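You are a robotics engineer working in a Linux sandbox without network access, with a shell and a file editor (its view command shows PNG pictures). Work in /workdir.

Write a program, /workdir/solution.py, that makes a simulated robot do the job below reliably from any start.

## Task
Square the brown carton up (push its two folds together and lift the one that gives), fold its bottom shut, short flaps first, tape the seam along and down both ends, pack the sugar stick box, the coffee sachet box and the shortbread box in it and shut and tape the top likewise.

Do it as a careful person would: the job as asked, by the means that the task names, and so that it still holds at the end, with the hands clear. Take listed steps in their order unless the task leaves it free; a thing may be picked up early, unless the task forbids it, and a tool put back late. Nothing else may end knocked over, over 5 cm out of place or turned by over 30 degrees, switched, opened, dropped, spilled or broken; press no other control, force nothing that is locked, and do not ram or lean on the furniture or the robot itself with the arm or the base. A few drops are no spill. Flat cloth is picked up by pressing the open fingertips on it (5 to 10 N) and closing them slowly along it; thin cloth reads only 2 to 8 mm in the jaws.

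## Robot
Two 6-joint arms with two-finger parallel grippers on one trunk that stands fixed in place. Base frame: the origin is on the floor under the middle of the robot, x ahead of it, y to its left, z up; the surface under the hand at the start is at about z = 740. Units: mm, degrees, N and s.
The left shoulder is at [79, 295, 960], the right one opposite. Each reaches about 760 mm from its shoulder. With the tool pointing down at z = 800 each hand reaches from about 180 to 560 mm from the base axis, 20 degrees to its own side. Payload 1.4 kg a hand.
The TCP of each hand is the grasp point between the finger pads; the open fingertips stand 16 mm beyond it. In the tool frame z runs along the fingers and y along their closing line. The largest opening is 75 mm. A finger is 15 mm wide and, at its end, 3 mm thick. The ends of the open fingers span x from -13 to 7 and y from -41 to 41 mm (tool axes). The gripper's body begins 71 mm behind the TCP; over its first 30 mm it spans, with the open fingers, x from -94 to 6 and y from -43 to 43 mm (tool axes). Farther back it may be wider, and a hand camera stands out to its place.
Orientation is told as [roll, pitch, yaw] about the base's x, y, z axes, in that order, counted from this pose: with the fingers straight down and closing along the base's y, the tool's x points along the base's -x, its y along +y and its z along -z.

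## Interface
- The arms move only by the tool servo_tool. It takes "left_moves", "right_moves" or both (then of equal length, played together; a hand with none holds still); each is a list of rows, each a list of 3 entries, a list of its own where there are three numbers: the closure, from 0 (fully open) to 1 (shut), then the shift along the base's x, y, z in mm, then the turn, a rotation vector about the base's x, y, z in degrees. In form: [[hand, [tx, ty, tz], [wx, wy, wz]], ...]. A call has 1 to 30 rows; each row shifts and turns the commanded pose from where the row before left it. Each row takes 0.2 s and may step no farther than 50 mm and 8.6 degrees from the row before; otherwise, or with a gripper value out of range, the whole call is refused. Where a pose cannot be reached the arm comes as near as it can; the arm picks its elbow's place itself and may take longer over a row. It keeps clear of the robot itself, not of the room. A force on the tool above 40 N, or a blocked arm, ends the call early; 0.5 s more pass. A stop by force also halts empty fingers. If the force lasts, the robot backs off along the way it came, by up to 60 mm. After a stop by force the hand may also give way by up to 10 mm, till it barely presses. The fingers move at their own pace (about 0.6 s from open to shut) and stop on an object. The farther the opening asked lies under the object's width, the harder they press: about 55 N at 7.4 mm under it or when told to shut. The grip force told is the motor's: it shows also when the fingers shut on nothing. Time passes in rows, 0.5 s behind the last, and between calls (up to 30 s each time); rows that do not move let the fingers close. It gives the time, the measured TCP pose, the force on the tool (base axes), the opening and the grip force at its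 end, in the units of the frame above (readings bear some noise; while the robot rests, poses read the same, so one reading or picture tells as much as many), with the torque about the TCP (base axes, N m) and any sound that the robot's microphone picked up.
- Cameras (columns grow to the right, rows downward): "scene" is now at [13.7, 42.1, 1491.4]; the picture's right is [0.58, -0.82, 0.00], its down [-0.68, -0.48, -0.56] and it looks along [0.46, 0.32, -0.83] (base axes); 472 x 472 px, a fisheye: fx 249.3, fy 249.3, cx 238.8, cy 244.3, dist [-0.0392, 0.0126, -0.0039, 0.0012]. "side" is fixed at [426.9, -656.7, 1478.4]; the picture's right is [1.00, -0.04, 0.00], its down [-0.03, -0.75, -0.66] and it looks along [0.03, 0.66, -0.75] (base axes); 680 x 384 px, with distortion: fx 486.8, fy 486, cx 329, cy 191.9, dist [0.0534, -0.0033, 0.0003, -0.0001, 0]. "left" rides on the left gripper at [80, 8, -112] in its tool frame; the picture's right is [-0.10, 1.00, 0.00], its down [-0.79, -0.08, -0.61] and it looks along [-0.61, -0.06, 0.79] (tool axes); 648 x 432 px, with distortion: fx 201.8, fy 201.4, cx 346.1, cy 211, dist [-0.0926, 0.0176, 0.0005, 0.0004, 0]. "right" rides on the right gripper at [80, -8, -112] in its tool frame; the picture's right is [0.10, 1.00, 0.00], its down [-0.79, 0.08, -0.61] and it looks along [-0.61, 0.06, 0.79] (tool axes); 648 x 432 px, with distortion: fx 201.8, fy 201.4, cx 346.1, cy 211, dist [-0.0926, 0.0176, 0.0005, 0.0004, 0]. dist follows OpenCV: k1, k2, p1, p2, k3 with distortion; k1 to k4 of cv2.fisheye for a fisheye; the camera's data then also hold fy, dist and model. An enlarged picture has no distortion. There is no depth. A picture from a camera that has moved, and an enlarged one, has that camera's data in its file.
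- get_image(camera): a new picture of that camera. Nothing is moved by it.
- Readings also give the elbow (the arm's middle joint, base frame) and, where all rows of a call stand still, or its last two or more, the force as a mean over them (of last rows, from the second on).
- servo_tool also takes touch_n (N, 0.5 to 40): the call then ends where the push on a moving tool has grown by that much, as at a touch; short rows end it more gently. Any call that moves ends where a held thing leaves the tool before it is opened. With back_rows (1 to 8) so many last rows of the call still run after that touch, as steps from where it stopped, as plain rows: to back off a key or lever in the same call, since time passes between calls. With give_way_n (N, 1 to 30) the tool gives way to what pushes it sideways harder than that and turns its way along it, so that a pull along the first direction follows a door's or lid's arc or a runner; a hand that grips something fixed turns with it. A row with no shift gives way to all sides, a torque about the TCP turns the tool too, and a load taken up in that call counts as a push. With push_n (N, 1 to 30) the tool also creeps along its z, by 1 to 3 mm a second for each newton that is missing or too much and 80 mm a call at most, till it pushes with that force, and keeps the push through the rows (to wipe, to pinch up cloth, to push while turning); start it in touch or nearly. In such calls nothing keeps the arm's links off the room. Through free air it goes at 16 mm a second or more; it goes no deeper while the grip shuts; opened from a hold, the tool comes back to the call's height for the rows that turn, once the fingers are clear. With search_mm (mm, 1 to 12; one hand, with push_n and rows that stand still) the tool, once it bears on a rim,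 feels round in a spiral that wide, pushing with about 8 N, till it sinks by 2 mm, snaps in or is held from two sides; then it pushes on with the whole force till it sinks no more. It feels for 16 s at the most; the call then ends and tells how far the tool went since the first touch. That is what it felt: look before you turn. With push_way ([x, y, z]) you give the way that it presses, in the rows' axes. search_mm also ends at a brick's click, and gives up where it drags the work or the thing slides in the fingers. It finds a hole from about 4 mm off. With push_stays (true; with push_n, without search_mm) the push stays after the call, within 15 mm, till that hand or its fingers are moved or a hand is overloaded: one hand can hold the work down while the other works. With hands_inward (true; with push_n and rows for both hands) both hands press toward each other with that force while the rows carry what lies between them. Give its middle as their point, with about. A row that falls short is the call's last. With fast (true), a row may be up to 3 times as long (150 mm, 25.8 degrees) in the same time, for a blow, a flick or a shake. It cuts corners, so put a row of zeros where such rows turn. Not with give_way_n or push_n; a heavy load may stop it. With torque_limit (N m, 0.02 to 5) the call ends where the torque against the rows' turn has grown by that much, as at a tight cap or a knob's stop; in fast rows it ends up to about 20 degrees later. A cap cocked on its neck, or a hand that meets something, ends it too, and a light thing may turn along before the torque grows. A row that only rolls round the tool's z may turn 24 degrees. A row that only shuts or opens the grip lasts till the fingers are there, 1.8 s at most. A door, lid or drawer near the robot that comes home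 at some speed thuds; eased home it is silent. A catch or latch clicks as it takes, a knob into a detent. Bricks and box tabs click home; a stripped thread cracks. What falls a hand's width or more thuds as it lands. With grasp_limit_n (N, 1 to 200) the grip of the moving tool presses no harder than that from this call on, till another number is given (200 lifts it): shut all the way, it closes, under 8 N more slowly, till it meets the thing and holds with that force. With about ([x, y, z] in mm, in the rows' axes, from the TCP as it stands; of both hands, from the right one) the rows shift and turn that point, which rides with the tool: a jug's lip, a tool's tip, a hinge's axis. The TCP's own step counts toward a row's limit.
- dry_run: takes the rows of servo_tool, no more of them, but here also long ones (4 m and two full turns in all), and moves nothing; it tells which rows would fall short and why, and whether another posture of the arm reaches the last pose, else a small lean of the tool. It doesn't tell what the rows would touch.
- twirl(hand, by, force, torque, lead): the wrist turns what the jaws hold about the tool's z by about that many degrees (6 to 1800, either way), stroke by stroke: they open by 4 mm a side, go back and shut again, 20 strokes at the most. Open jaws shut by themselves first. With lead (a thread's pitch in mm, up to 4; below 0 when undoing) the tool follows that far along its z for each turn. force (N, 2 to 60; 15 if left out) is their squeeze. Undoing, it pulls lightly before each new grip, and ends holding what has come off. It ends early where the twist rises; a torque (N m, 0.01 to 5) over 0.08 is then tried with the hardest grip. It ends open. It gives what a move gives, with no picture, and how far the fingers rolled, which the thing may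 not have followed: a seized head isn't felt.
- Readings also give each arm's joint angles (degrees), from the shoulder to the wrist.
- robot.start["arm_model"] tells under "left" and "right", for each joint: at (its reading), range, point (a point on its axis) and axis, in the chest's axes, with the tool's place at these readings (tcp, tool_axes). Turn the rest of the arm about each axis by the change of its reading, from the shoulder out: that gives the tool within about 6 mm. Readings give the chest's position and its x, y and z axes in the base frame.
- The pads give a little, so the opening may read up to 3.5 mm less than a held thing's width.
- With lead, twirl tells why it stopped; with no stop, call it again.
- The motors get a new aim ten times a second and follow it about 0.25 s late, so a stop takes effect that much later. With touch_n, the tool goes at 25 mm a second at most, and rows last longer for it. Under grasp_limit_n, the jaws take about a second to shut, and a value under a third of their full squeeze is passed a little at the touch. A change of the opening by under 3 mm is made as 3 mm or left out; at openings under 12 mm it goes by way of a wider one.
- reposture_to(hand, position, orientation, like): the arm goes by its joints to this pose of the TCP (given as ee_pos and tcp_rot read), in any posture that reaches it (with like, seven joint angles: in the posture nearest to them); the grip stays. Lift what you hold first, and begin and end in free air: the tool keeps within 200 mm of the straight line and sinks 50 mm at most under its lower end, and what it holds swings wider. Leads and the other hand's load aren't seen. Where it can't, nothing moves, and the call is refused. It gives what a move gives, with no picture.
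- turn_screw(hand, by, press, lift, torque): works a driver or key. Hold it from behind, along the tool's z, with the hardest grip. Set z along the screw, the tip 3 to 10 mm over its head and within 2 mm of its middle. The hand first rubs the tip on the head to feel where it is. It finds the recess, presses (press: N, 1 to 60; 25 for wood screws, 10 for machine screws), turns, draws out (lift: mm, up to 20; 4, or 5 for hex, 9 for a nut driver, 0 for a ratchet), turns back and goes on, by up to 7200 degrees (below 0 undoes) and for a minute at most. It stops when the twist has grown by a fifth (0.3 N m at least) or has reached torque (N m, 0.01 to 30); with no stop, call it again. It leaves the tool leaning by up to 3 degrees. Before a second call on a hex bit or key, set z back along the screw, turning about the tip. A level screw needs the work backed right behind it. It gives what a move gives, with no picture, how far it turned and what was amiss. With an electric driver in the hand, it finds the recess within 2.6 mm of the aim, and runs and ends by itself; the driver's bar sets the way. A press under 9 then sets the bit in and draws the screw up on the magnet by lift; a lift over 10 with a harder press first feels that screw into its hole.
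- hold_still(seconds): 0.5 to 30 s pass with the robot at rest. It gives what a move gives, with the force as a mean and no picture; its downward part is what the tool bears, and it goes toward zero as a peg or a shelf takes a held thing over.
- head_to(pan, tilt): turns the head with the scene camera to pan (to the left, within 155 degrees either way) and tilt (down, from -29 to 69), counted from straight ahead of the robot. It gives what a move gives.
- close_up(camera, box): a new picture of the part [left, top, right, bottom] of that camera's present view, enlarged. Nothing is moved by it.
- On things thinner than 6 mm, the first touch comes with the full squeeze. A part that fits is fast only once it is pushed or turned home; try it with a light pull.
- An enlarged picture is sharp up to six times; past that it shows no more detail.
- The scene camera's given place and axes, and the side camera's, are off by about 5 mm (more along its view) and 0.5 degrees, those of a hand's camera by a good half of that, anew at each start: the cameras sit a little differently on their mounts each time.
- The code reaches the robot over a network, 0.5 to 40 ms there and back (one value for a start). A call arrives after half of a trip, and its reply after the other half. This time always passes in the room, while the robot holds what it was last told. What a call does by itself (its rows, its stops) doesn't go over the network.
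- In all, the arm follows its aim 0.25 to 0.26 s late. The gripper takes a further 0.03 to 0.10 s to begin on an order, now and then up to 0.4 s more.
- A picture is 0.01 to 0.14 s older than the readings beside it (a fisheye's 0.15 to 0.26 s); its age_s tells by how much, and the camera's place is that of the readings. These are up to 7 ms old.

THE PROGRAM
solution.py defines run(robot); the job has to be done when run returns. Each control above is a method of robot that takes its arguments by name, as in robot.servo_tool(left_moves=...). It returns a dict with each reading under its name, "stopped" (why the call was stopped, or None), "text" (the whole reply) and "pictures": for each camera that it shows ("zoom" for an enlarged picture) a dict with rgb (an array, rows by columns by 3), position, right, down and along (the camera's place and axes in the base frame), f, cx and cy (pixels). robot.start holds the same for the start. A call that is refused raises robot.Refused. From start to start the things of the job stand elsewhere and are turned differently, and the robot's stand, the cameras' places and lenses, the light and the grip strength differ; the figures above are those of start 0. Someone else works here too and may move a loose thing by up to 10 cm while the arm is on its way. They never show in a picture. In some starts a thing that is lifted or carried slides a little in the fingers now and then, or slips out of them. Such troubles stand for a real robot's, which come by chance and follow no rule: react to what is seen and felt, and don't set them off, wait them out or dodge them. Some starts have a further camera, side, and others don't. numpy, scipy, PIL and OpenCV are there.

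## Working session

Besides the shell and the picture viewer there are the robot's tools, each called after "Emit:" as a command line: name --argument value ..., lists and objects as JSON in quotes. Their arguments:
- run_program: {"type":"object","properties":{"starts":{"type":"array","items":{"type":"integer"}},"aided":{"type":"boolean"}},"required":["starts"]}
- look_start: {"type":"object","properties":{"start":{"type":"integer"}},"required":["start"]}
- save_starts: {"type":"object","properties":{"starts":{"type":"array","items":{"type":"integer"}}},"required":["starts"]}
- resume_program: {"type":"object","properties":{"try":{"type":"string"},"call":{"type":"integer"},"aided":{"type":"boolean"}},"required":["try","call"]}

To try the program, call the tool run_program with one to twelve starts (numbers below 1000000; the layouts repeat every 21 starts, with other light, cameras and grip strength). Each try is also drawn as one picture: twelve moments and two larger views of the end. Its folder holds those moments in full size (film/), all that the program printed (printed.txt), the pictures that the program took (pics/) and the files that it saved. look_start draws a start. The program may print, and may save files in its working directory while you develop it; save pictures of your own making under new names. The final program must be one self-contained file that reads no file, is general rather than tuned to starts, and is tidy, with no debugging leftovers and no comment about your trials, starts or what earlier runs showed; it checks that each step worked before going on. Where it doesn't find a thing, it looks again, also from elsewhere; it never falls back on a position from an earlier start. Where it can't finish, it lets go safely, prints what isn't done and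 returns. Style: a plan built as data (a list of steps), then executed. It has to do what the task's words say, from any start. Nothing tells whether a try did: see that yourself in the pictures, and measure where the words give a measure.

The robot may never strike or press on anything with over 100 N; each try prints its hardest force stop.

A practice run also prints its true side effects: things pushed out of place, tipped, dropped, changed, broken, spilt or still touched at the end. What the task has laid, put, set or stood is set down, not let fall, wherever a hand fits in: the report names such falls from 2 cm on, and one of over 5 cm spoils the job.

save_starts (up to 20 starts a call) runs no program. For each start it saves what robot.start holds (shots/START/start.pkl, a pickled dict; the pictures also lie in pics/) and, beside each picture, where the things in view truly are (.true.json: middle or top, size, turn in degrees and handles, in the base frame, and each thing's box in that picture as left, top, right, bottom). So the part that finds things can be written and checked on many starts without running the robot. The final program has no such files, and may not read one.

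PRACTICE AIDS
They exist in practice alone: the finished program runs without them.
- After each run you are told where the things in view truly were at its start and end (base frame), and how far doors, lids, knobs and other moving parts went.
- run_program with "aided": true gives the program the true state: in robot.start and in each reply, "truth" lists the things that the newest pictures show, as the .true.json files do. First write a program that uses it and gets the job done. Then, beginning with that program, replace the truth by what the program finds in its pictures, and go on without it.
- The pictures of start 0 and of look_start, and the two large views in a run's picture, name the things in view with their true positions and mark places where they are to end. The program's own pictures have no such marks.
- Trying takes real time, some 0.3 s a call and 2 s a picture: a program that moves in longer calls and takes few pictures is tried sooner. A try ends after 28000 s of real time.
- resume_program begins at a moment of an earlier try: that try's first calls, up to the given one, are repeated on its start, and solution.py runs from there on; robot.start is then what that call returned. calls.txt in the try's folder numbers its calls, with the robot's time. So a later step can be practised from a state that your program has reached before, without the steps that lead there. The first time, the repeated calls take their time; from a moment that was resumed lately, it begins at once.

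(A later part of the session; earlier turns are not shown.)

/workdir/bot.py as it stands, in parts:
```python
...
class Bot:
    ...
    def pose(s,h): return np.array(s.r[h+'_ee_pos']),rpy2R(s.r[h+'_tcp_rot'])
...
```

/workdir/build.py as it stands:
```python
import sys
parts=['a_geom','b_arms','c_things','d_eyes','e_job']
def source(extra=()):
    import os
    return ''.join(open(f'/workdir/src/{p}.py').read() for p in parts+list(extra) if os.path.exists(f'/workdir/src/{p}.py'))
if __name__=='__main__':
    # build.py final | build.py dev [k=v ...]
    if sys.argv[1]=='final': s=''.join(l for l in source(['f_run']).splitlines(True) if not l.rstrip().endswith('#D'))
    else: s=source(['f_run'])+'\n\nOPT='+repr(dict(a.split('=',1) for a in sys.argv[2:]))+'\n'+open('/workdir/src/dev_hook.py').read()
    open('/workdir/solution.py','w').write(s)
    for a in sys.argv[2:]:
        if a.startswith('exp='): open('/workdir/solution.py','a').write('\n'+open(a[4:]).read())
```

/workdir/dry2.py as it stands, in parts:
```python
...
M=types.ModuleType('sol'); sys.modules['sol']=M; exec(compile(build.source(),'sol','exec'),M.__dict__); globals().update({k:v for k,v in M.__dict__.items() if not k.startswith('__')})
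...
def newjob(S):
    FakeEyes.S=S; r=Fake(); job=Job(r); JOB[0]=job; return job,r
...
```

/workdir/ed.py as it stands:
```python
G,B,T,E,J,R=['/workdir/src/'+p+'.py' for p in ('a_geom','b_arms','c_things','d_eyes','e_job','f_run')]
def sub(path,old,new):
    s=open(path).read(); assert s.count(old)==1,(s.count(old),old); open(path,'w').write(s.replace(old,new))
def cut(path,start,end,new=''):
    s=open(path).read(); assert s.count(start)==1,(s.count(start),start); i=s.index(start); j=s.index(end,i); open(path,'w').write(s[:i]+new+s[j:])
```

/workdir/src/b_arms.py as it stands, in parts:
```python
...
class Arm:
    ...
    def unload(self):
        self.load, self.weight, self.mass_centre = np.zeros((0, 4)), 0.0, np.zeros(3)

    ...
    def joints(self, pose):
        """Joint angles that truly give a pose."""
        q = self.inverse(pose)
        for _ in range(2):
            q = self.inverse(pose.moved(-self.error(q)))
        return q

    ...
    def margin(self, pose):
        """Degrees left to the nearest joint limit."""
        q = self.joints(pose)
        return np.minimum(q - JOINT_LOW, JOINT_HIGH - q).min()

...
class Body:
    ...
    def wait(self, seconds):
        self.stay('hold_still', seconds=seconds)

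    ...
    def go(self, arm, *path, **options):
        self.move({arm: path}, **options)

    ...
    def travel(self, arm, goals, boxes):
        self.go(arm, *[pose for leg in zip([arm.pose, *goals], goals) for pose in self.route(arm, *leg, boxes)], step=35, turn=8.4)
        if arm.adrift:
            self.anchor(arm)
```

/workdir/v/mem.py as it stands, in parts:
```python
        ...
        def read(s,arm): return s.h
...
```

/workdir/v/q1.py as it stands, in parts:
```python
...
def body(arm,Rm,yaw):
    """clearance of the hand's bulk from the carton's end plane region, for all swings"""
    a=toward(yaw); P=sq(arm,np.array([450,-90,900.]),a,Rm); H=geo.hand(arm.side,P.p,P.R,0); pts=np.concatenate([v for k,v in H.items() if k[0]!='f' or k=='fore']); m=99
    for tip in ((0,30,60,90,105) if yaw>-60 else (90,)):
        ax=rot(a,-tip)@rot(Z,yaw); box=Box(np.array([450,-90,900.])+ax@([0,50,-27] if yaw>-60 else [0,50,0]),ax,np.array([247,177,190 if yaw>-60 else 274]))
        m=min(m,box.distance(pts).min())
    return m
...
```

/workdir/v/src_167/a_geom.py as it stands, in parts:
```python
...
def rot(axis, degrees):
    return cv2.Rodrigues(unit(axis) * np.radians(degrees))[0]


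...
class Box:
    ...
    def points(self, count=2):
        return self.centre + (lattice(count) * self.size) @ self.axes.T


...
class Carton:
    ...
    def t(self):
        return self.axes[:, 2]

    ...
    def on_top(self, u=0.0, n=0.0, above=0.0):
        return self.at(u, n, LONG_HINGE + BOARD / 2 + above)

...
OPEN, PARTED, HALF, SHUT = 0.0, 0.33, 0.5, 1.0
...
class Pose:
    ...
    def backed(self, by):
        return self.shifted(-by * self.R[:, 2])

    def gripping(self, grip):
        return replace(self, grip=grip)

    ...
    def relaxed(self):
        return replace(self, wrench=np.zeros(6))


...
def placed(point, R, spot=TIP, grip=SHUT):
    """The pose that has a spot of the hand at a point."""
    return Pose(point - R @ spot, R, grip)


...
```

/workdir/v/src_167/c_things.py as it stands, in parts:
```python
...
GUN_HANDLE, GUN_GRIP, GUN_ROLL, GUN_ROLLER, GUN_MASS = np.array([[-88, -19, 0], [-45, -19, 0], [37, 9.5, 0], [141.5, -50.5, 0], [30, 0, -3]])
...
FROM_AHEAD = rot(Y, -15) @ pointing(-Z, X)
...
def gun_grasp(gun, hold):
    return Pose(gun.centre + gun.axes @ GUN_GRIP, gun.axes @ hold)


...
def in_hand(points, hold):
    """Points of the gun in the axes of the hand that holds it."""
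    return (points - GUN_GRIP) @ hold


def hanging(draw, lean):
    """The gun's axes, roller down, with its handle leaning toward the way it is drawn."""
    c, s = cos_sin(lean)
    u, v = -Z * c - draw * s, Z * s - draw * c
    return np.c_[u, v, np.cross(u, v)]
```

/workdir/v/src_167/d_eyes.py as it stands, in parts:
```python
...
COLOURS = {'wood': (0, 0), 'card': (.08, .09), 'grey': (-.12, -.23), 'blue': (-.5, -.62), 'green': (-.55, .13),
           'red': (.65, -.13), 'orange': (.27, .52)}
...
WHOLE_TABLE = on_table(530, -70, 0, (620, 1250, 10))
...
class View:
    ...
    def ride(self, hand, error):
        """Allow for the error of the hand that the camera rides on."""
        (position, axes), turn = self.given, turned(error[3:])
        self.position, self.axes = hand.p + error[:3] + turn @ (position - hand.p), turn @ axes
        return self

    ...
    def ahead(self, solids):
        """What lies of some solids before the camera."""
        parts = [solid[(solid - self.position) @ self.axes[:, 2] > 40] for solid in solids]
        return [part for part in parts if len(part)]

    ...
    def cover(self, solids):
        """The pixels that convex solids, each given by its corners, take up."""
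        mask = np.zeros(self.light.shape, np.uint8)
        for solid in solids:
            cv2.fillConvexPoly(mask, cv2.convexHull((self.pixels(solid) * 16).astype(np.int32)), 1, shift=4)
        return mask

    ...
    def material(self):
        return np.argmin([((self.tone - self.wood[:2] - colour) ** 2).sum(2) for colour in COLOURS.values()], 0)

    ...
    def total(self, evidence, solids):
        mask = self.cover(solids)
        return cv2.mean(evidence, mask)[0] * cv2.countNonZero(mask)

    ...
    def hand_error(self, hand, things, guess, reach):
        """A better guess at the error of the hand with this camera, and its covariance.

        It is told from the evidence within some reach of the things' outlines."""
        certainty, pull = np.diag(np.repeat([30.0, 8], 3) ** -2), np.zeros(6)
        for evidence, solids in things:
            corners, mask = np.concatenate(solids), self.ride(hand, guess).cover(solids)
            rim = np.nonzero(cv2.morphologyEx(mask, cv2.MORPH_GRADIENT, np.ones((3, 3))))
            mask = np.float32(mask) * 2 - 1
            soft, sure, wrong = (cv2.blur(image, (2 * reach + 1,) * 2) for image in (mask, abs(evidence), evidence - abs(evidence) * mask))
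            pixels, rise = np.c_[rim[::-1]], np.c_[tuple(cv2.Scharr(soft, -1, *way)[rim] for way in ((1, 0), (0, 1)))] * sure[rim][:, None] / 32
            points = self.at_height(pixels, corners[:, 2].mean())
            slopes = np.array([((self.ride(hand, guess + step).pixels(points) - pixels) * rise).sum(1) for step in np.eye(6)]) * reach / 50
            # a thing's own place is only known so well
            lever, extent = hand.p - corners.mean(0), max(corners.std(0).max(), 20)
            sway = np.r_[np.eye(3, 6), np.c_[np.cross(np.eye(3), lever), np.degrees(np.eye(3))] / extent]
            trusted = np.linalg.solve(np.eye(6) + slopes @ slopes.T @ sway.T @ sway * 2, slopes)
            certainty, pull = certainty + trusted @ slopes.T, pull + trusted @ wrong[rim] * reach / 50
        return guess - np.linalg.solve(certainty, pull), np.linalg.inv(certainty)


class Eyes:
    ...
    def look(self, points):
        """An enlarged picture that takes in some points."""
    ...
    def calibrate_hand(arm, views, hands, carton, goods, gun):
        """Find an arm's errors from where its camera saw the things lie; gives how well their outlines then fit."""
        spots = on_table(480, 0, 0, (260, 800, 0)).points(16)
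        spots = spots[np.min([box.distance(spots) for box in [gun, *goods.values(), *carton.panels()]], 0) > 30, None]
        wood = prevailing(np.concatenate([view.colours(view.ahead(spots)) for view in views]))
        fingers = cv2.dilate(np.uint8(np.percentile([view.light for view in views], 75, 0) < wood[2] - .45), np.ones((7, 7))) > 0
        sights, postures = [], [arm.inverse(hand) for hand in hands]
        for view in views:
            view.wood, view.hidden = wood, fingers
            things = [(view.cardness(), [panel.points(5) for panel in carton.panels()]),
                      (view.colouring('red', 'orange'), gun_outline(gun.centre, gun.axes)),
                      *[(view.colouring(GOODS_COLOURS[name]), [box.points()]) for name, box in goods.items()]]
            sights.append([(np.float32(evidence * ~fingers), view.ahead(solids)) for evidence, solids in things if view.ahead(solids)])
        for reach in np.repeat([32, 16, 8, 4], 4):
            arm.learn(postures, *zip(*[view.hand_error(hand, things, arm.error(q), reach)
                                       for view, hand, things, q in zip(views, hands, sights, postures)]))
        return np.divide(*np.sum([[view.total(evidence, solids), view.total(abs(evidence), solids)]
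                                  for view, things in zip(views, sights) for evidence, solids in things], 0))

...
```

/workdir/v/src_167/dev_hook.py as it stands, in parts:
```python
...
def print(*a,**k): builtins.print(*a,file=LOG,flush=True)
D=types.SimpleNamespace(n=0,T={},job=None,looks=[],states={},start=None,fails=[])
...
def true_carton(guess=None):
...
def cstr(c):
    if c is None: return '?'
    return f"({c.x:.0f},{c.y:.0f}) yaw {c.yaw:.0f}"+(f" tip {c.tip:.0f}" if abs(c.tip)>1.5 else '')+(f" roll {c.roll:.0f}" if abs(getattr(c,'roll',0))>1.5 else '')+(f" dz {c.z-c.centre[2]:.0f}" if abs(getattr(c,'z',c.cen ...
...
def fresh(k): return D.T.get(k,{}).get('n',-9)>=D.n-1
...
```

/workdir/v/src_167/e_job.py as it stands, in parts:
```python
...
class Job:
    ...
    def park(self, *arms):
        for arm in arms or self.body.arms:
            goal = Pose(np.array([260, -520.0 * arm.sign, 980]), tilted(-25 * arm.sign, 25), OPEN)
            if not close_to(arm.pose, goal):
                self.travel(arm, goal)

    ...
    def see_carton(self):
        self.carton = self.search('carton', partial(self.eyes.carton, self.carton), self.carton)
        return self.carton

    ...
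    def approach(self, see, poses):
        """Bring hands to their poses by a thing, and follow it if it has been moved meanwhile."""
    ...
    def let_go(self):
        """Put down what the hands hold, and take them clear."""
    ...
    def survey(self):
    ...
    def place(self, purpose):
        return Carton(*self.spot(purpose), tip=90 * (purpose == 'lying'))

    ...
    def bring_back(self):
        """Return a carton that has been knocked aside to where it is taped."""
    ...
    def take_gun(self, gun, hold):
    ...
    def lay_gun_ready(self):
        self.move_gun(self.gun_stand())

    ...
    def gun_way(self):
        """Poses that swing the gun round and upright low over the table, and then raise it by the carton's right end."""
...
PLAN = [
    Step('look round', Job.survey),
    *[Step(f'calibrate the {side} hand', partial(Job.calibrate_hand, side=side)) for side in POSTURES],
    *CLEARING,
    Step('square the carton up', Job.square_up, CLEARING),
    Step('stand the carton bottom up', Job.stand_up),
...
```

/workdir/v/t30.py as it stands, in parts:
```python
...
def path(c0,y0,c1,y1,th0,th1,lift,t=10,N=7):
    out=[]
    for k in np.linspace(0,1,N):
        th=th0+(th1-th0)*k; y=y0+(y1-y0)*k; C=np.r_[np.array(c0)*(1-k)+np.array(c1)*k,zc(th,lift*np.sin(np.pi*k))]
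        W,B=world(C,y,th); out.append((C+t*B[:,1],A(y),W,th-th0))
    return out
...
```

```bash
cd /workdir; python3 - <<'E'
from ed import *
sub(E,"""        return np.argmin([((self.tone - self.wood[:2] - colour) ** 2).sum(2) for colour in COLOURS.values()], 0)""",
"""        return np.uint8(np.argmin([((self.tone - np.float32(self.wood[:2] + colour)) ** 2).sum(2) for colour in COLOURS.values()], 0))""")
sub(E,"""            sights.append([(np.float32(evidence * ~fingers), view.ahead(solids))""","""            sights.append([(np.float16(evidence * ~fingers), view.ahead(solids))""")
sub(E,"""            corners, mask = np.concatenate(solids), self.ride(hand, guess).cover(solids)
""","""            evidence, corners, mask = np.float32(evidence), np.concatenate(solids), self.ride(hand, guess).cover(solids)
""")
sub(E,"""        return np.divide(*np.sum([[view.total(evidence, solids), view.total(abs(evidence), solids)]
""","""        return np.divide(*np.sum([[view.total(np.float32(part), solids) for part in (evidence, abs(evidence))]
""")
E
python3 -u -c "exec(open('v/mem.py').read())" runs/166_start115/cal_right.pkl runs/166_start115/cal_left.pkl; cat v/drop.py | head -50; grep -h "see that the bottom" runs/16[45]*/log.txt | cut -c1-60; ls -d runs/16[45]*
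```

```text
bare 12
imports 100
views 12 198
0.881627662415363 [ 0.406  0.9   -0.398  3.353  1.533 -4.464] peak 309 cpu 14.4
views 12 309
0.8746029097686332 [-0.302  0.443  0.04   0.322  0.446 -1.319] peak 309 cpu 15.1
def experiment(job):
    right=job.right
    def gunstate():
        job.eyes.look(WHOLE_TABLE.points()); t=D.T['red tape gun']; return f"{np.array(t['centre']).round()} yaw {t['yaw']} tilt {t['tilt']} fresh {fresh('red tape gun')}"
    for name in ('drag_gun','turn_gun_over','carry_gun'):
        def w(s,*a,f=getattr(type(job),name),name=name):
            f(s,*a); print('    ',D.n,name,gunstate())
        setattr(type(job),name,w)
    for k in eval(OPT['at']):
        gun=job.approach(job.see_gun,lambda gun:{right:gun_grasp(gun,FROM_AHEAD).backed(80).gripping(OPEN)})
        job.take_gun(gun,FROM_AHEAD); job.gun_in_hand=in_hand(GUN_ROLLER,FROM_AHEAD),FROM_AHEAD; job.offset=job.trim=0*Z
        try:
            W=job.gun_way(); job.travel(right,*W[:min(int(k),7)+1])
            if k==6.5: job.go(right,right.bearing(Pose((W[6].p+W[7].p)/2,W[7].R)))
            if k>7: job.go(right,*[job.roller(*s) for s in ((80,35,14),(-40,35,28),(-165,35,35),(-165,-50,35))[:k-7]])
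        except Slipped: print('real slip')
        job.go(right,right.pose.gripping(.6)); job.body.wait(2); right.unload()
        try: job.go(right,right.pose.relaxed().gripping(.3),right.pose.relaxed().gripping(.3).backed(60))
        except Trouble: pass
        job.park(right); print('DROP',k,gunstate(),'carton',cstr(true_carton(job.carton)))
        for _ in range(2):
            try: job.see_carton(); job.lay_gun_ready(); print('   back',gunstate()); break
            except Trouble as e: print('   FAIL',e,gunstate()); job.let_go()
        else: raise SystemExit
    raise SystemExit
PLAN[int(OPT['slot'])].action=experiment
16 #406 t=738 see that the bottom is taped: (434,-88) yaw -3
16 #370 t=684 see that the bottom is taped: (438,-91) yaw -3
16 #376 t=688 see that the bottom is taped: (441,-92) yaw -3
16 #386 t=706 see that the bottom is taped: (440,-88) yaw -3
16 #409 t=769 see that the bottom is taped: (440,-89) yaw -3
16 #342 t=638 see that the bottom is taped: (368,-170) yaw -
16 #490 t=1052 see that the bottom is taped: (440,-86) yaw -
runs/164_start103
runs/164_start105
runs/164_start107
runs/164_start108
runs/164_start110
runs/164_start122
runs/165_start105
```

```bash
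cd /workdir; cat > v/drop2.py <<'E'
def experiment(job):
    right=job.right
    def gunstate():
        job.eyes.look(WHOLE_TABLE.points()); t=D.T['red tape gun']; return f"{np.array(t['centre']).round()} yaw {t['yaw']} tilt {t['tilt']}"+('' if fresh('red tape gun') else ' STALE')
    for u,n,lean,swing in eval(OPT['at']):
        job.see_carton()
        gun=job.approach(job.see_gun,lambda gun:{right:gun_grasp(gun,FROM_AHEAD).backed(80).gripping(OPEN)})
        job.take_gun(gun,FROM_AHEAD); job.gun_in_hand=in_hand(GUN_ROLLER,FROM_AHEAD),FROM_AHEAD; job.offset=job.trim=0*Z
        c=job.carton; P=placed(c.on_top(u,n,35),rot(Z,swing)@hanging(-c.a,lean)@FROM_AHEAD,job.gun_in_hand[0])
        try: job.travel(right,*job.gun_way(),P)
        except Slipped: print('real slip')
        job.go(right,right.pose.gripping(.45)); job.body.wait(2); right.unload()
        try: job.go(right,right.pose.relaxed().gripping(.3),right.pose.relaxed().gripping(.3).backed(60))
        except Trouble: pass
        job.park(right); print('DROP',(u,n,lean,swing),c.on_top(u,n)[:2].round(),gunstate(),'carton',cstr(true_carton(job.carton))[:30])
        for _ in range(3):
            try: job.see_carton(); job.lay_gun_ready(); job.bring_back(); break
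            except Trouble as e: print('   FAIL',e,gunstate()); job.let_go()
        else: raise SystemExit
    raise SystemExit
PLAN[17].action=experiment
E
python3 build.py dev resume=164_start105 exp=v/drop2.py 'at=[(190,0,25,0),(190,0,35,0),(190,0,0,-55),(190,0,25,-35)]*2'; python3 - <<'E'
import sys; sys.path.insert(0,'/workdir'); sys.argv=['x']
import dry2
from dry2 import *
job,r=newjob(0); job.survey(); c=job.carton=job.place('taping'); arm=job.right
for u,n,lean,swing in [(190,0,0,0),(190,0,25,0),(190,0,35,0),(190,0,0,-55),(190,0,25,-35),(80,0,14,-35),(80,0,25,-55),(-40,0,28,-20),(-40,0,28,-40),(170,-90,0,-55),(170,-90,25,-55)]:
    P=M.placed(c.on_top(u,n,35),M.rot(Z,swing)@M.hanging(-c.a,lean)@M.FROM_AHEAD,M.in_hand(M.GUN_ROLLER,M.FROM_AHEAD)); print((u,n,lean,swing),P.p.round(),arm.joints(P).round(),round(arm.margin(P)))
E
```

```text
(190, 0, 0, 0) [ 621. -207. 1151.] [ -4.  37.  43.  37.  35. -23.] 12
(190, 0, 25, 0) [ 554. -160. 1147.] [  6.   9.  89.  11.  49. -38.] 47
(190, 0, 35, 0) [ 529. -142. 1136.] [ 10.   1. 102.   1.  55. -45.] 53
(190, 0, 0, -55) [ 596. -220. 1151.] [ 12.  12.  83.  10. 101.   3.] 52
(190, 0, 25, -35) [ 578. -142. 1147.] [ 21.  11.  88.   5.  97. -24.] 57
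(80, 0, 14, -35) [ 501. -112. 1153.] [ 28.  -2.  99.   8. 101. -11.] 68
(80, 0, 25, -55) [ 506.  -76. 1147.] [ 41.  12.  85.  13. 136. -11.] 42
(-40, 0, 28, -20) [ 373.   -8. 1144.] [ 55. -11. 110.   5. 116. -22.] 62
(-40, 0, 28, -40) [ 392.    1. 1144.] [ 59.   2.  97.  12. 140. -13.] 38
(170, -90, 0, -55) [ 528. -283. 1151.] [  3.  -5. 101.   9.  93.   1.] 70
(170, -90, 25, -55) [ 528. -201. 1147.] [ 23.   1.  98.   6. 119. -18.] 59
```

Emit:
resume_program --try "164_start105" --call 370 --aided true

```text
start 105: the program crashed; ended at 667 s after 1 calls; force stops 1, the hardest at 46 N; side effects: none; picture: runs/168_start105/film.png
truly, at the start (base frame, mm): brown carton middle [418.0, -45.0, 742.0], turned -94.0 degrees; sugar stick box middle [376.0, 278.0, 758.0], turned -68.0 degrees; brown carton inside top [373.0, -42.0, 828.0], turned -94.0 degrees; coffee sachet box middle [395.0, 153.0, 760.0], turned -14.0 degrees; shortbread box middle [524.0, 367.0, 757.0], turned -8.0 degrees; brown carton front bottom flap middle [324.0, -39.0, 742.0], turned to 0.0 degrees (shut 90.0, open 0.0); brown carton left bottom flap middle [330.0, -4.0, 749.0], turned to 0.0 degrees (shut 90.0, open 0.0); brown carton back bottom flap middle [313.0, -208.0, 752.0], turned to 0.0 degrees (shut 90.0, open 0.0); brown carton left wall middle [420.0, -10.0, 749.0], turned to 2.0 degrees (shut 90.0, open 0.0); brown carton back wall middle [407.0, -214.0, 752.0], turned to 178.0 degrees (shut 90.0, open 0.0); brown carton right bottom flap middle [315.0, -244.0, 745.0], turned to -0.0 degrees (shut 90.0, open 0.0); brown carton right wall middle [405.0, -249.0, 745.0], turned to 2.0 degrees (shut 90.0, open 0.0); brown carton front top flap middle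 [511.0, -51.0, 742.0], turned to 0.0 degrees (shut 90.0, open 0.0); brown carton left top flap middle [510.0, -15.0, 749.0], turned to 0.0 degrees (shut 90.0, open 0.0); brown carton back top flap middle [500.0, -220.0, 752.0], turned to 0.0 degrees (shut 90.0, open 0.0); brown carton right top flap middle [494.0, -255.0, 745.0], turned to -0.0 degrees (shut 90.0, open 0.0)
truly, at the end (base frame, mm): brown carton middle [388.0, -165.0, 876.0], turned -36.0 degrees; sugar stick box middle [376.0, 278.0, 758.0], turned -68.0 degrees; brown carton inside top [438.0, -95.0, 921.0], turned -36.0 degrees; coffee sachet box middle [461.0, 177.0, 760.0], turned -45.0 degrees; shortbread box middle [524.0, 367.0, 757.0], turned -8.0 degrees; red tape gun middle [444.0, -403.0, 769.0], turned 40.0 degrees
truly, parts that move: brown carton front bottom flap turns from 90 (shut) to 0 (open) degrees: 0 at the start, 0 to 90.3 on the way, 53.3 at the end; brown carton left bottom flap turns from 90 (shut) to 0 (open) degrees: 0 at the start, 0 to 90 on the way, 88.9 at the end; brown carton back bottom flap turns from 90 (shut) to 0 (open) degrees: 0 at the start, 0 to 90.3 on the way, 53 at the end; brown carton left wall turns from 90 (shut) to 0 (open) degrees: 2 at the start, 2 to 87.9 on the way, 87.9 at the end; brown carton back wall turns from 90 (shut) to 0 (open) degrees: 178 at the start, 92.1 to 178 on the way, 92.1 at the end; brown carton right bottom flap turns from 90 (shut) to 0 (open) degrees: -0 at the start, -0 to 90 on the way, 88.9 at the end; brown carton right wall turns from 90 (shut) to 0 (open) degrees: 2 at the start, 2 to 87.9 on the way, 87.9 at the end; brown carton front top flap turns from 90 (shut) to 0 (open) degrees: 0 at the start, 0 to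 0.9 on the way, 0.8 at the end
0 troubles | | stops 0
Traceback (most recent call last):
  File "solution.py", line 2361, in run
    try: run1(robot)
         ~~~~^^^^^^^
  File "solution.py", line 2371, in run1
    tr,n=[(d.split('/')[-2],n) for d in glob.glob(f'/workdir/runs/{OPT["resume"]}*/calls.txt') for n,t in re.findall(r'^(\d+) ([\d.]+) s',open(d).read(),re.M) if abs(float(t)-robot.start['time_s'])<1.5 and int(n) in pickle.load(open(d.replace('calls.txt','states.pkl'),'rb'))][0]; print('resumed',tr,n)
         ~~~~~~~~~~~~~~~~~~~~~~~~~~~~~~~~~~~~~~~~~~~~~~~~~~~~~~~~~~~~~~~~~~~~~~~~~~~~~~~~~~~~~~~~~~~~~~~~~~~~~~~~~~~~~~~~~~~~~~~~~~~~~~~~~~~~~~~~~~~~~~~~~~~~~~~~~~~~~~~~~~~~~~~~~~~~~~~~~~~~~~~~~~~~~~~~~~~~~~~~~~~~~~~~~~~~~~~~~~~~~~~~~~~~~~~~~~~~~~~~~~~~~~~~~~~~~~~~~~~~~~~~~~~^^^
IndexError: list index out of range
```

```bash
cd /workdir; d=$(ls -dt runs/*/ | head -1); echo $d; grep "DROP\|FAIL\|real\|Error\|line " $d/log.txt | cut -c1-170
```

```text
runs/168_start105/
```

```bash
cd /workdir; python3 - <<'E'
from ed import *
sub('v/drop2.py',"    for u,n,lean,swing in eval(OPT['at']):","    at=eval(OPT['at']); k=int(abs(job.body.robot.start['left_ee_pos'][0])*10)%len(at)\n    for u,n,lean,swing in (at*3)[k:k+int(OPT['count'])]:")
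E
python3 build.py dev exp=v/drop2.py count=8 'at=[(190,0,25,0),(190,0,0,-55),(190,0,38,0),(175,-80,0,-60),(190,-20,25,-45)]'
```

```text
(no output)
```

Emit:
run_program --starts '[0,1,3,6,10,12]' --aided true

```text
start 0: the program ran to its end; ended at 1767 s after 773 calls; force stops 0; side effects: none; picture: runs/169_start0/film.png
truly, at the start (base frame, mm): brown carton middle [418.0, -45.0, 742.0], turned -94.0 degrees; sugar stick box middle [376.0, 278.0, 758.0], turned -68.0 degrees; brown carton inside top [373.0, -42.0, 828.0], turned -94.0 degrees; coffee sachet box middle [395.0, 153.0, 760.0], turned -14.0 degrees; shortbread box middle [524.0, 367.0, 757.0], turned -8.0 degrees; brown carton left bottom flap middle [330.0, -4.0, 749.0], turned to 0.0 degrees (shut 90.0, open 0.0); brown carton front bottom flap middle [324.0, -39.0, 742.0], turned to 0.0 degrees (shut 90.0, open 0.0); brown carton left wall middle [420.0, -10.0, 749.0], turned to 2.0 degrees (shut 90.0, open 0.0); brown carton back bottom flap middle [313.0, -208.0, 752.0], turned to 0.0 degrees (shut 90.0, open 0.0); brown carton right bottom flap middle [315.0, -244.0, 745.0], turned to -0.0 degrees (shut 90.0, open 0.0); brown carton back wall middle [407.0, -214.0, 752.0], turned to 178.0 degrees (shut 90.0, open 0.0); brown carton left top flap middle [510.0, -15.0, 749.0], turned to 0.0 degrees (shut 90.0, open 0.0); brown carton right wall middle [405.0, -249.0, 745.0], turned to 2.0 degrees (shut 90.0, open 0.0); brown carton front top flap middle [511.0, -51.0, 742.0], turned to 0.0 degrees (shut 90.0, open 0.0); brown carton back top flap middle [500.0, -220.0, 752.0], turned to 0.0 degrees (shut 90.0, open 0.0); brown carton right top flap middle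 [494.0, -255.0, 745.0], turned to -0.0 degrees (shut 90.0, open 0.0)
truly, at the end (base frame, mm): brown carton middle [393.0, -152.0, 876.0], turned -34.0 degrees; sugar stick box middle [376.0, 278.0, 758.0], turned -68.0 degrees; brown carton inside top [441.0, -80.0, 921.0], turned -34.0 degrees; coffee sachet box middle [459.0, 180.0, 760.0], turned -45.0 degrees; shortbread box middle [524.0, 367.0, 757.0], turned -8.0 degrees; red tape gun middle [460.0, -436.0, 769.0], turned 54.0 degrees; brown carton front bottom flap middle [417.0, -116.0, 927.0], turned to 90.1 degrees (shut 90.0, open 0.0); brown carton front top flap middle [394.0, -152.0, 783.0], turned to 0.9 degrees (shut 90.0, open 0.0)
truly, parts that move: brown carton left bottom flap turns from 90 (shut) to 0 (open) degrees: 0 at the start, 0 to 145.3 on the way, 89.8 at the end; brown carton front bottom flap turns from 90 (shut) to 0 (open) degrees: 0 at the start, -0.5 to 90.3 on the way, 90.1 at the end; brown carton left wall turns from 90 (shut) to 0 (open) degrees: 2 at the start, 2 to 135 on the way, 87.7 at the end; brown carton back bottom flap turns from 90 (shut) to 0 (open) degrees: 0 at the start, -2.9 to 90.3 on the way, 90 at the end; brown carton right bottom flap turns from 90 (shut) to 0 (open) degrees: -0 at the start, -0.2 to 93.2 on the way, 89.8 at the end; brown carton back wall turns from 90 (shut) to 0 (open) degrees: 178 at the start, 45 to 178 on the way, 92.3 at the end; brown carton left top flap turns from 90 (shut) to 0 (open) degrees: 0 at the start, 0 to 0.1 on the way, 0.1 at the end; brown carton right wall turns from 90 (shut) to 0 (open) degrees: 2 at the start, 2 to 135 on the way, 87.7 at the end
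0 troubles |    see 750 gun face 1 [(0, 10303, 1.12), (180, 311 | stops 0

start 1: the program ran to its end; ended at 1518 s after 698 calls; force stops 0; side effects: none; picture: runs/169_start1/film.png
truly, at the start (base frame, mm): brown carton middle [471.0, -60.0, 742.0], turned -88.0 degrees; sugar stick box middle [330.0, 179.0, 758.0], turned 31.0 degrees; brown carton inside top [427.0, -62.0, 828.0], turned -88.0 degrees; coffee sachet box middle [462.0, 197.0, 760.0], turned -97.0 degrees; shortbread box middle [582.0, 190.0, 757.0], turned 12.0 degrees; brown carton left bottom flap middle [380.0, -29.0, 749.0], turned to 0.0 degrees (shut 90.0, open 0.0); brown carton front bottom flap middle [377.0, -64.0, 742.0], turned to 0.0 degrees (shut 90.0, open 0.0); brown carton back bottom flap middle [384.0, -234.0, 752.0], turned to 0.0 degrees (shut 90.0, open 0.0); brown carton left wall middle [470.0, -25.0, 749.0], turned to 2.0 degrees (shut 90.0, open 0.0); brown carton right bottom flap middle [390.0, -269.0, 745.0], turned to -0.0 degrees (shut 90.0, open 0.0); brown carton back wall middle [478.0, -230.0, 752.0], turned to 178.0 degrees (shut 90.0, open 0.0); brown carton left top flap middle [559.0, -21.0, 749.0], turned to 0.0 degrees (shut 90.0, open 0.0); brown carton right wall middle [480.0, -265.0, 745.0], turned to 2.0 degrees (shut 90.0, open 0.0); brown carton front top flap middle [565.0, -56.0, 742.0], turned to 0.0 degrees (shut 90.0, open 0.0); brown carton back top flap middle [572.0, -226.0, 752.0], turned to 0.0 degrees (shut 90.0, open 0.0); brown carton right top flap middle [570.0, -261.0, 745.0], turned to -0.0 degrees (shut 90.0, open 0.0)
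truly, at the end (base frame, mm): brown carton middle [296.0, -87.0, 876.0], turned -31.0 degrees; sugar stick box middle [330.0, 179.0, 758.0], turned 31.0 degrees; brown carton inside top [341.0, -13.0, 921.0], turned -31.0 degrees; coffee sachet box middle [462.0, 197.0, 760.0], turned -97.0 degrees; shortbread box middle [582.0, 190.0, 757.0], turned 12.0 degrees; red tape gun middle [475.0, -542.0, 827.0], turned -69.0 degrees
truly, parts that move: brown carton left bottom flap turns from 90 (shut) to 0 (open) degrees: 0 at the start, 0 to 142.1 on the way, 89.9 at the end; brown carton front bottom flap turns from 90 (shut) to 0 (open) degrees: 0 at the start, -0.4 to 90.3 on the way, 90.1 at the end; brown carton back bottom flap turns from 90 (shut) to 0 (open) degrees: 0 at the start, -2.9 to 90.3 on the way, 90.1 at the end; brown carton left wall turns from 90 (shut) to 0 (open) degrees: 2 at the start, 2 to 135 on the way, 88.4 at the end; brown carton right bottom flap turns from 90 (shut) to 0 (open) degrees: -0 at the start, -0.3 to 94.8 on the way, 89.9 at the end; brown carton back wall turns from 90 (shut) to 0 (open) degrees: 178 at the start, 45 to 178 on the way, 91.6 at the end; brown carton left top flap turns from 90 (shut) to 0 (open) degrees: 0 at the start, 0 to 0.1 on the way, 0.1 at the end; brown carton right wall turns from 90 (shut) to 0 (open) degrees: 2 at the start, 2 to 135 on the way, 88.4 at the end
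0 troubles |    FAIL the tape gun is not to be seen [ 475. -542 | stops 4

start 3: the program ran to its end; ended at 1801 s after 826 calls; force stops 0; side effects: none; picture: runs/169_start3/film.png
truly, at the start (base frame, mm): brown carton middle [495.0, -15.0, 742.0], turned -90.0 degrees; sugar stick box middle [438.0, 166.0, 758.0], turned 31.0 degrees; brown carton inside top [450.0, -15.0, 828.0], turned -90.0 degrees; coffee sachet box middle [497.0, 315.0, 760.0], turned 73.0 degrees; shortbread box middle [648.0, 229.0, 757.0], turned 134.0 degrees; brown carton back bottom flap middle [401.0, -185.0, 752.0], turned to 0.0 degrees (shut 90.0, open 0.0); brown carton front bottom flap middle [401.0, -15.0, 742.0], turned to 0.0 degrees (shut 90.0, open 0.0); brown carton left bottom flap middle [405.0, 20.0, 749.0], turned to 0.0 degrees (shut 90.0, open 0.0); brown carton right bottom flap middle [405.0, -220.0, 745.0], turned to -0.0 degrees (shut 90.0, open 0.0); brown carton back wall middle [495.0, -185.0, 752.0], turned to 178.0 degrees (shut 90.0, open 0.0); brown carton left wall middle [495.0, 20.0, 749.0], turned to 2.0 degrees (shut 90.0, open 0.0); brown carton right wall middle [495.0, -220.0, 745.0], turned to 2.0 degrees (shut 90.0, open 0.0); brown carton back top flap middle [589.0, -185.0, 752.0], turned to 0.0 degrees (shut 90.0, open 0.0); brown carton front top flap middle [589.0, -15.0, 742.0], turned to 0.0 degrees (shut 90.0, open 0.0); brown carton left top flap middle [585.0, 20.0, 749.0], turned to 0.0 degrees (shut 90.0, open 0.0); brown carton right top flap middle [585.0, -220.0, 745.0], turned to -0.0 degrees (shut 90.0, open 0.0)
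truly, at the end (base frame, mm): brown carton middle [345.0, -132.0, 876.0], turned -41.0 degrees; sugar stick box middle [386.0, 200.0, 758.0], turned 0.0 degrees; brown carton inside top [401.0, -66.0, 921.0], turned -41.0 degrees; coffee sachet box middle [497.0, 315.0, 760.0], turned 73.0 degrees; shortbread box middle [585.0, 223.0, 757.0], turned -135.0 degrees; red tape gun middle [479.0, -566.0, 827.0], turned -77.0 degrees; brown carton front bottom flap middle [373.0, -99.0, 927.0], turned to 90.1 degrees (shut 90.0, open 0.0)
truly, parts that move: brown carton back bottom flap turns from 90 (shut) to 0 (open) degrees: 0 at the start, -2.7 to 90.3 on the way, 90 at the end; brown carton front bottom flap turns from 90 (shut) to 0 (open) degrees: 0 at the start, -1.1 to 90.3 on the way, 90.1 at the end; brown carton left bottom flap turns from 90 (shut) to 0 (open) degrees: 0 at the start, 0 to 141.4 on the way, 89.8 at the end; brown carton right bottom flap turns from 90 (shut) to 0 (open) degrees: -0 at the start, -0.6 to 101.6 on the way, 89.8 at the end; brown carton back wall turns from 90 (shut) to 0 (open) degrees: 178 at the start, 45 to 178 on the way, 91.6 at the end; brown carton left wall turns from 90 (shut) to 0 (open) degrees: 2 at the start, 2 to 135 on the way, 88.4 at the end; brown carton right wall turns from 90 (shut) to 0 (open) degrees: 2 at the start, 2 to 135 on the way, 88.4 at the end; brown carton back top flap turns from 90 (shut) to 0 (open) degrees: 0 at the start, -1.9 to 2.6 on the way, -0.1 at the end
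0 troubles |    FAIL the tape gun is not to be seen [ 479. -566 | stops 8

start 6: the program ran to its end; ended at 1805 s after 787 calls; force stops 0; side effects: none; picture: runs/169_start6/film.png
truly, at the start (base frame, mm): sugar stick box middle [317.0, 215.0, 758.0], turned -178.0 degrees; brown carton inside top [455.0, 9.0, 828.0], turned -123.0 degrees; coffee sachet box middle [440.0, 288.0, 760.0], turned -81.0 degrees; shortbread box middle [564.0, 182.0, 757.0], turned 5.0 degrees; brown carton back bottom flap middle [321.0, -106.0, 752.0], turned to 0.0 degrees (shut 90.0, open 0.0); brown carton right bottom flap middle [305.0, -138.0, 745.0], turned to -0.0 degrees (shut 90.0, open 0.0); brown carton back wall middle [400.0, -157.0, 752.0], turned to 178.0 degrees (shut 90.0, open 0.0); brown carton front bottom flap middle [414.0, 36.0, 742.0], turned to 0.0 degrees (shut 90.0, open 0.0); brown carton right wall middle [381.0, -187.0, 745.0], turned to 2.0 degrees (shut 90.0, open 0.0); brown carton left bottom flap middle [436.0, 64.0, 749.0], turned to 0.0 degrees (shut 90.0, open 0.0); brown carton left wall middle [512.0, 14.0, 749.0], turned to 2.0 degrees (shut 90.0, open 0.0); brown carton back top flap middle [478.0, -209.0, 752.0], turned to 0.0 degrees (shut 90.0, open 0.0); brown carton right top flap middle [456.0, -236.0, 745.0], turned to -0.0 degrees (shut 90.0, open 0.0); brown carton front top flap middle [571.0, -66.0, 742.0], turned to 0.0 degrees (shut 90.0, open 0.0); brown carton left top flap middle [587.0, -35.0, 749.0], turned to 0.0 degrees (shut 90.0, open 0.0)
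truly, at the end (base frame, mm): brown carton middle [383.0, -145.0, 876.0], turned -32.0 degrees; sugar stick box middle [317.0, 215.0, 758.0], turned -178.0 degrees; brown carton inside top [429.0, -72.0, 921.0], turned -32.0 degrees; coffee sachet box middle [440.0, 288.0, 760.0], turned -81.0 degrees; shortbread box middle [564.0, 182.0, 757.0], turned 5.0 degrees; red tape gun middle [457.0, -423.0, 769.0], turned 56.0 degrees; brown carton front bottom flap middle [406.0, -108.0, 927.0], turned to 90.1 degrees (shut 90.0, open 0.0); brown carton front top flap middle [384.0, -144.0, 783.0], turned to 1.0 degrees (shut 90.0, open 0.0)
truly, parts that move: brown carton back bottom flap turns from 90 (shut) to 0 (open) degrees: 0 at the start, -3.1 to 90.3 on the way, 90 at the end; brown carton right bottom flap turns from 90 (shut) to 0 (open) degrees: -0 at the start, -0 to 99.2 on the way, 89.8 at the end; brown carton back wall turns from 90 (shut) to 0 (open) degrees: 178 at the start, 45 to 178 on the way, 92.2 at the end; brown carton front bottom flap turns from 90 (shut) to 0 (open) degrees: 0 at the start, -0.6 to 90.3 on the way, 90.1 at the end; brown carton right wall turns from 90 (shut) to 0 (open) degrees: 2 at the start, 2 to 135 on the way, 87.8 at the end; brown carton left bottom flap turns from 90 (shut) to 0 (open) degrees: 0 at the start, 0 to 143.9 on the way, 89.8 at the end; brown carton left wall turns from 90 (shut) to 0 (open) degrees: 2 at the start, 2 to 135 on the way, 87.8 at the end; brown carton back top flap turns from 90 (shut) to 0 (open) degrees: 0 at the start, -1.2 to 1 on the way, -0 at the end
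0 troubles |    see 775 gun face 1 [(0, 11837, 1.11), (180, 505 | stops 0

start 10: the program ran to its end; ended at 2360 s after 1069 calls; force stops 1, the hardest at 40 N; side effects: none; picture: runs/169_start10/film.png
truly, at the start (base frame, mm): brown carton middle [451.0, -59.0, 742.0], turned -104.0 degrees; sugar stick box middle [338.0, 262.0, 758.0], turned 109.0 degrees; brown carton inside top [408.0, -48.0, 828.0], turned -104.0 degrees; coffee sachet box middle [448.0, 211.0, 760.0], turned -69.0 degrees; shortbread box middle [539.0, 277.0, 757.0], turned -91.0 degrees; brown carton front bottom flap middle [360.0, -36.0, 742.0], turned to 0.0 degrees (shut 90.0, open 0.0); brown carton back bottom flap middle [319.0, -201.0, 752.0], turned to 0.0 degrees (shut 90.0, open 0.0); brown carton left bottom flap middle [372.0, -3.0, 749.0], turned to 0.0 degrees (shut 90.0, open 0.0); brown carton back wall middle [410.0, -223.0, 752.0], turned to 178.0 degrees (shut 90.0, open 0.0); brown carton left wall middle [460.0, -24.0, 749.0], turned to 2.0 degrees (shut 90.0, open 0.0); brown carton front top flap middle [542.0, -81.0, 742.0], turned to 0.0 degrees (shut 90.0, open 0.0); brown carton left top flap middle [547.0, -46.0, 749.0], turned to 0.0 degrees (shut 90.0, open 0.0); brown carton back top flap middle [501.0, -246.0, 752.0], turned to 0.0 degrees (shut 90.0, open 0.0)
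truly, at the end (base frame, mm): brown carton middle [386.0, -152.0, 876.0], turned -33.0 degrees; sugar stick box middle [338.0, 262.0, 758.0], turned 109.0 degrees; brown carton inside top [433.0, -79.0, 921.0], turned -33.0 degrees; coffee sachet box middle [448.0, 211.0, 760.0], turned -69.0 degrees; shortbread box middle [539.0, 277.0, 757.0], turned -91.0 degrees; red tape gun middle [449.0, -432.0, 769.0], turned 55.0 degrees; brown carton front top flap middle [387.0, -151.0, 783.0], turned to 0.9 degrees (shut 90.0, open 0.0); brown carton front bottom flap middle [410.0, -116.0, 927.0], turned to 90.0 degrees (shut 90.0, open 0.0)
truly, parts that move: brown carton front bottom flap turns from 90 (shut) to 0 (open) degrees: 0 at the start, -0.2 to 90.3 on the way, 90 at the end; brown carton back bottom flap turns from 90 (shut) to 0 (open) degrees: 0 at the start, -3.1 to 90.3 on the way, 89.9 at the end; brown carton left bottom flap turns from 90 (shut) to 0 (open) degrees: 0 at the start, 0 to 146.2 on the way, 89.7 at the end; brown carton back wall turns from 90 (shut) to 0 (open) degrees: 178 at the start, 45 to 178 on the way, 92.3 at the end; brown carton left wall turns from 90 (shut) to 0 (open) degrees: 2 at the start, 2 to 135 on the way, 87.7 at the end; brown carton front top flap turns from 90 (shut) to 0 (open) degrees: 0 at the start, -1.7 to 4.9 on the way, 0.9 at the end; brown carton left top flap turns from 90 (shut) to 0 (open) degrees: 0 at the start, 0 to 0.2 on the way, 0.2 at the end; brown carton back top flap turns from 90 (shut) to 0 (open) degrees: 0 at the start, -0.2 to 3 on the way, 0.5 at the end
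2 troubles |    see 1057 gun  moved [-55.4  -7.6] | stops 1

start 12: the program ran to its end; ended at 1976 s after 870 calls; force stops 1, the hardest at 40 N; side effects: none; picture: runs/169_start12/film.png
truly, at the start (base frame, mm): sugar stick box middle [373.0, 221.0, 758.0], turned -7.0 degrees; brown carton inside top [450.0, -15.0, 828.0], turned -90.0 degrees; coffee sachet box middle [495.0, 245.0, 760.0], turned -90.0 degrees; shortbread box middle [629.0, 278.0, 757.0], turned 153.0 degrees; brown carton back bottom flap middle [401.0, -185.0, 752.0], turned to 0.0 degrees (shut 90.0, open 0.0); brown carton front bottom flap middle [401.0, -15.0, 742.0], turned to 0.0 degrees (shut 90.0, open 0.0); brown carton left bottom flap middle [405.0, 20.0, 749.0], turned to 0.0 degrees (shut 90.0, open 0.0); brown carton right bottom flap middle [405.0, -220.0, 745.0], turned to -0.0 degrees (shut 90.0, open 0.0); brown carton back wall middle [495.0, -185.0, 752.0], turned to 178.0 degrees (shut 90.0, open 0.0); brown carton left wall middle [495.0, 20.0, 749.0], turned to 2.0 degrees (shut 90.0, open 0.0); brown carton right wall middle [495.0, -220.0, 745.0], turned to 2.0 degrees (shut 90.0, open 0.0); brown carton back top flap middle [589.0, -185.0, 752.0], turned to 0.0 degrees (shut 90.0, open 0.0); brown carton front top flap middle [589.0, -15.0, 742.0], turned to 0.0 degrees (shut 90.0, open 0.0); brown carton left top flap middle [585.0, 20.0, 749.0], turned to 0.0 degrees (shut 90.0, open 0.0); brown carton right top flap middle [585.0, -220.0, 745.0], turned to -0.0 degrees (shut 90.0, open 0.0)
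truly, at the end (base frame, mm): brown carton middle [392.0, -152.0, 876.0], turned -34.0 degrees; sugar stick box middle [373.0, 221.0, 758.0], turned -7.0 degrees; brown carton inside top [441.0, -80.0, 921.0], turned -34.0 degrees; coffee sachet box middle [495.0, 245.0, 760.0], turned -90.0 degrees; shortbread box middle [586.0, 325.0, 757.0], turned 135.0 degrees; red tape gun middle [458.0, -427.0, 769.0], turned 54.0 degrees; brown carton front bottom flap middle [416.0, -116.0, 927.0], turned to 90.1 degrees (shut 90.0, open 0.0); brown carton front top flap middle [392.0, -152.0, 783.0], turned to 0.8 degrees (shut 90.0, open 0.0)
truly, parts that move: brown carton back bottom flap turns from 90 (shut) to 0 (open) degrees: 0 at the start, -3 to 90.3 on the way, 90 at the end; brown carton front bottom flap turns from 90 (shut) to 0 (open) degrees: 0 at the start, -0.8 to 90.3 on the way, 90.1 at the end; brown carton left bottom flap turns from 90 (shut) to 0 (open) degrees: 0 at the start, 0 to 144 on the way, 89.8 at the end; brown carton right bottom flap turns from 90 (shut) to 0 (open) degrees: -0 at the start, -1.5 to 100.1 on the way, 89.8 at the end; brown carton back wall turns from 90 (shut) to 0 (open) degrees: 178 at the start, 45 to 178 on the way, 92 at the end; brown carton left wall turns from 90 (shut) to 0 (open) degrees: 2 at the start, 2 to 135 on the way, 88 at the end; brown carton right wall turns from 90 (shut) to 0 (open) degrees: 2 at the start, 2 to 135 on the way, 88 at the end; brown carton back top flap turns from 90 (shut) to 0 (open) degrees: 0 at the start, -1.3 to 1.4 on the way, 0.7 at the end
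0 troubles |    see 850 gun err [-6.6  3.6  1.3] | stops 1
```

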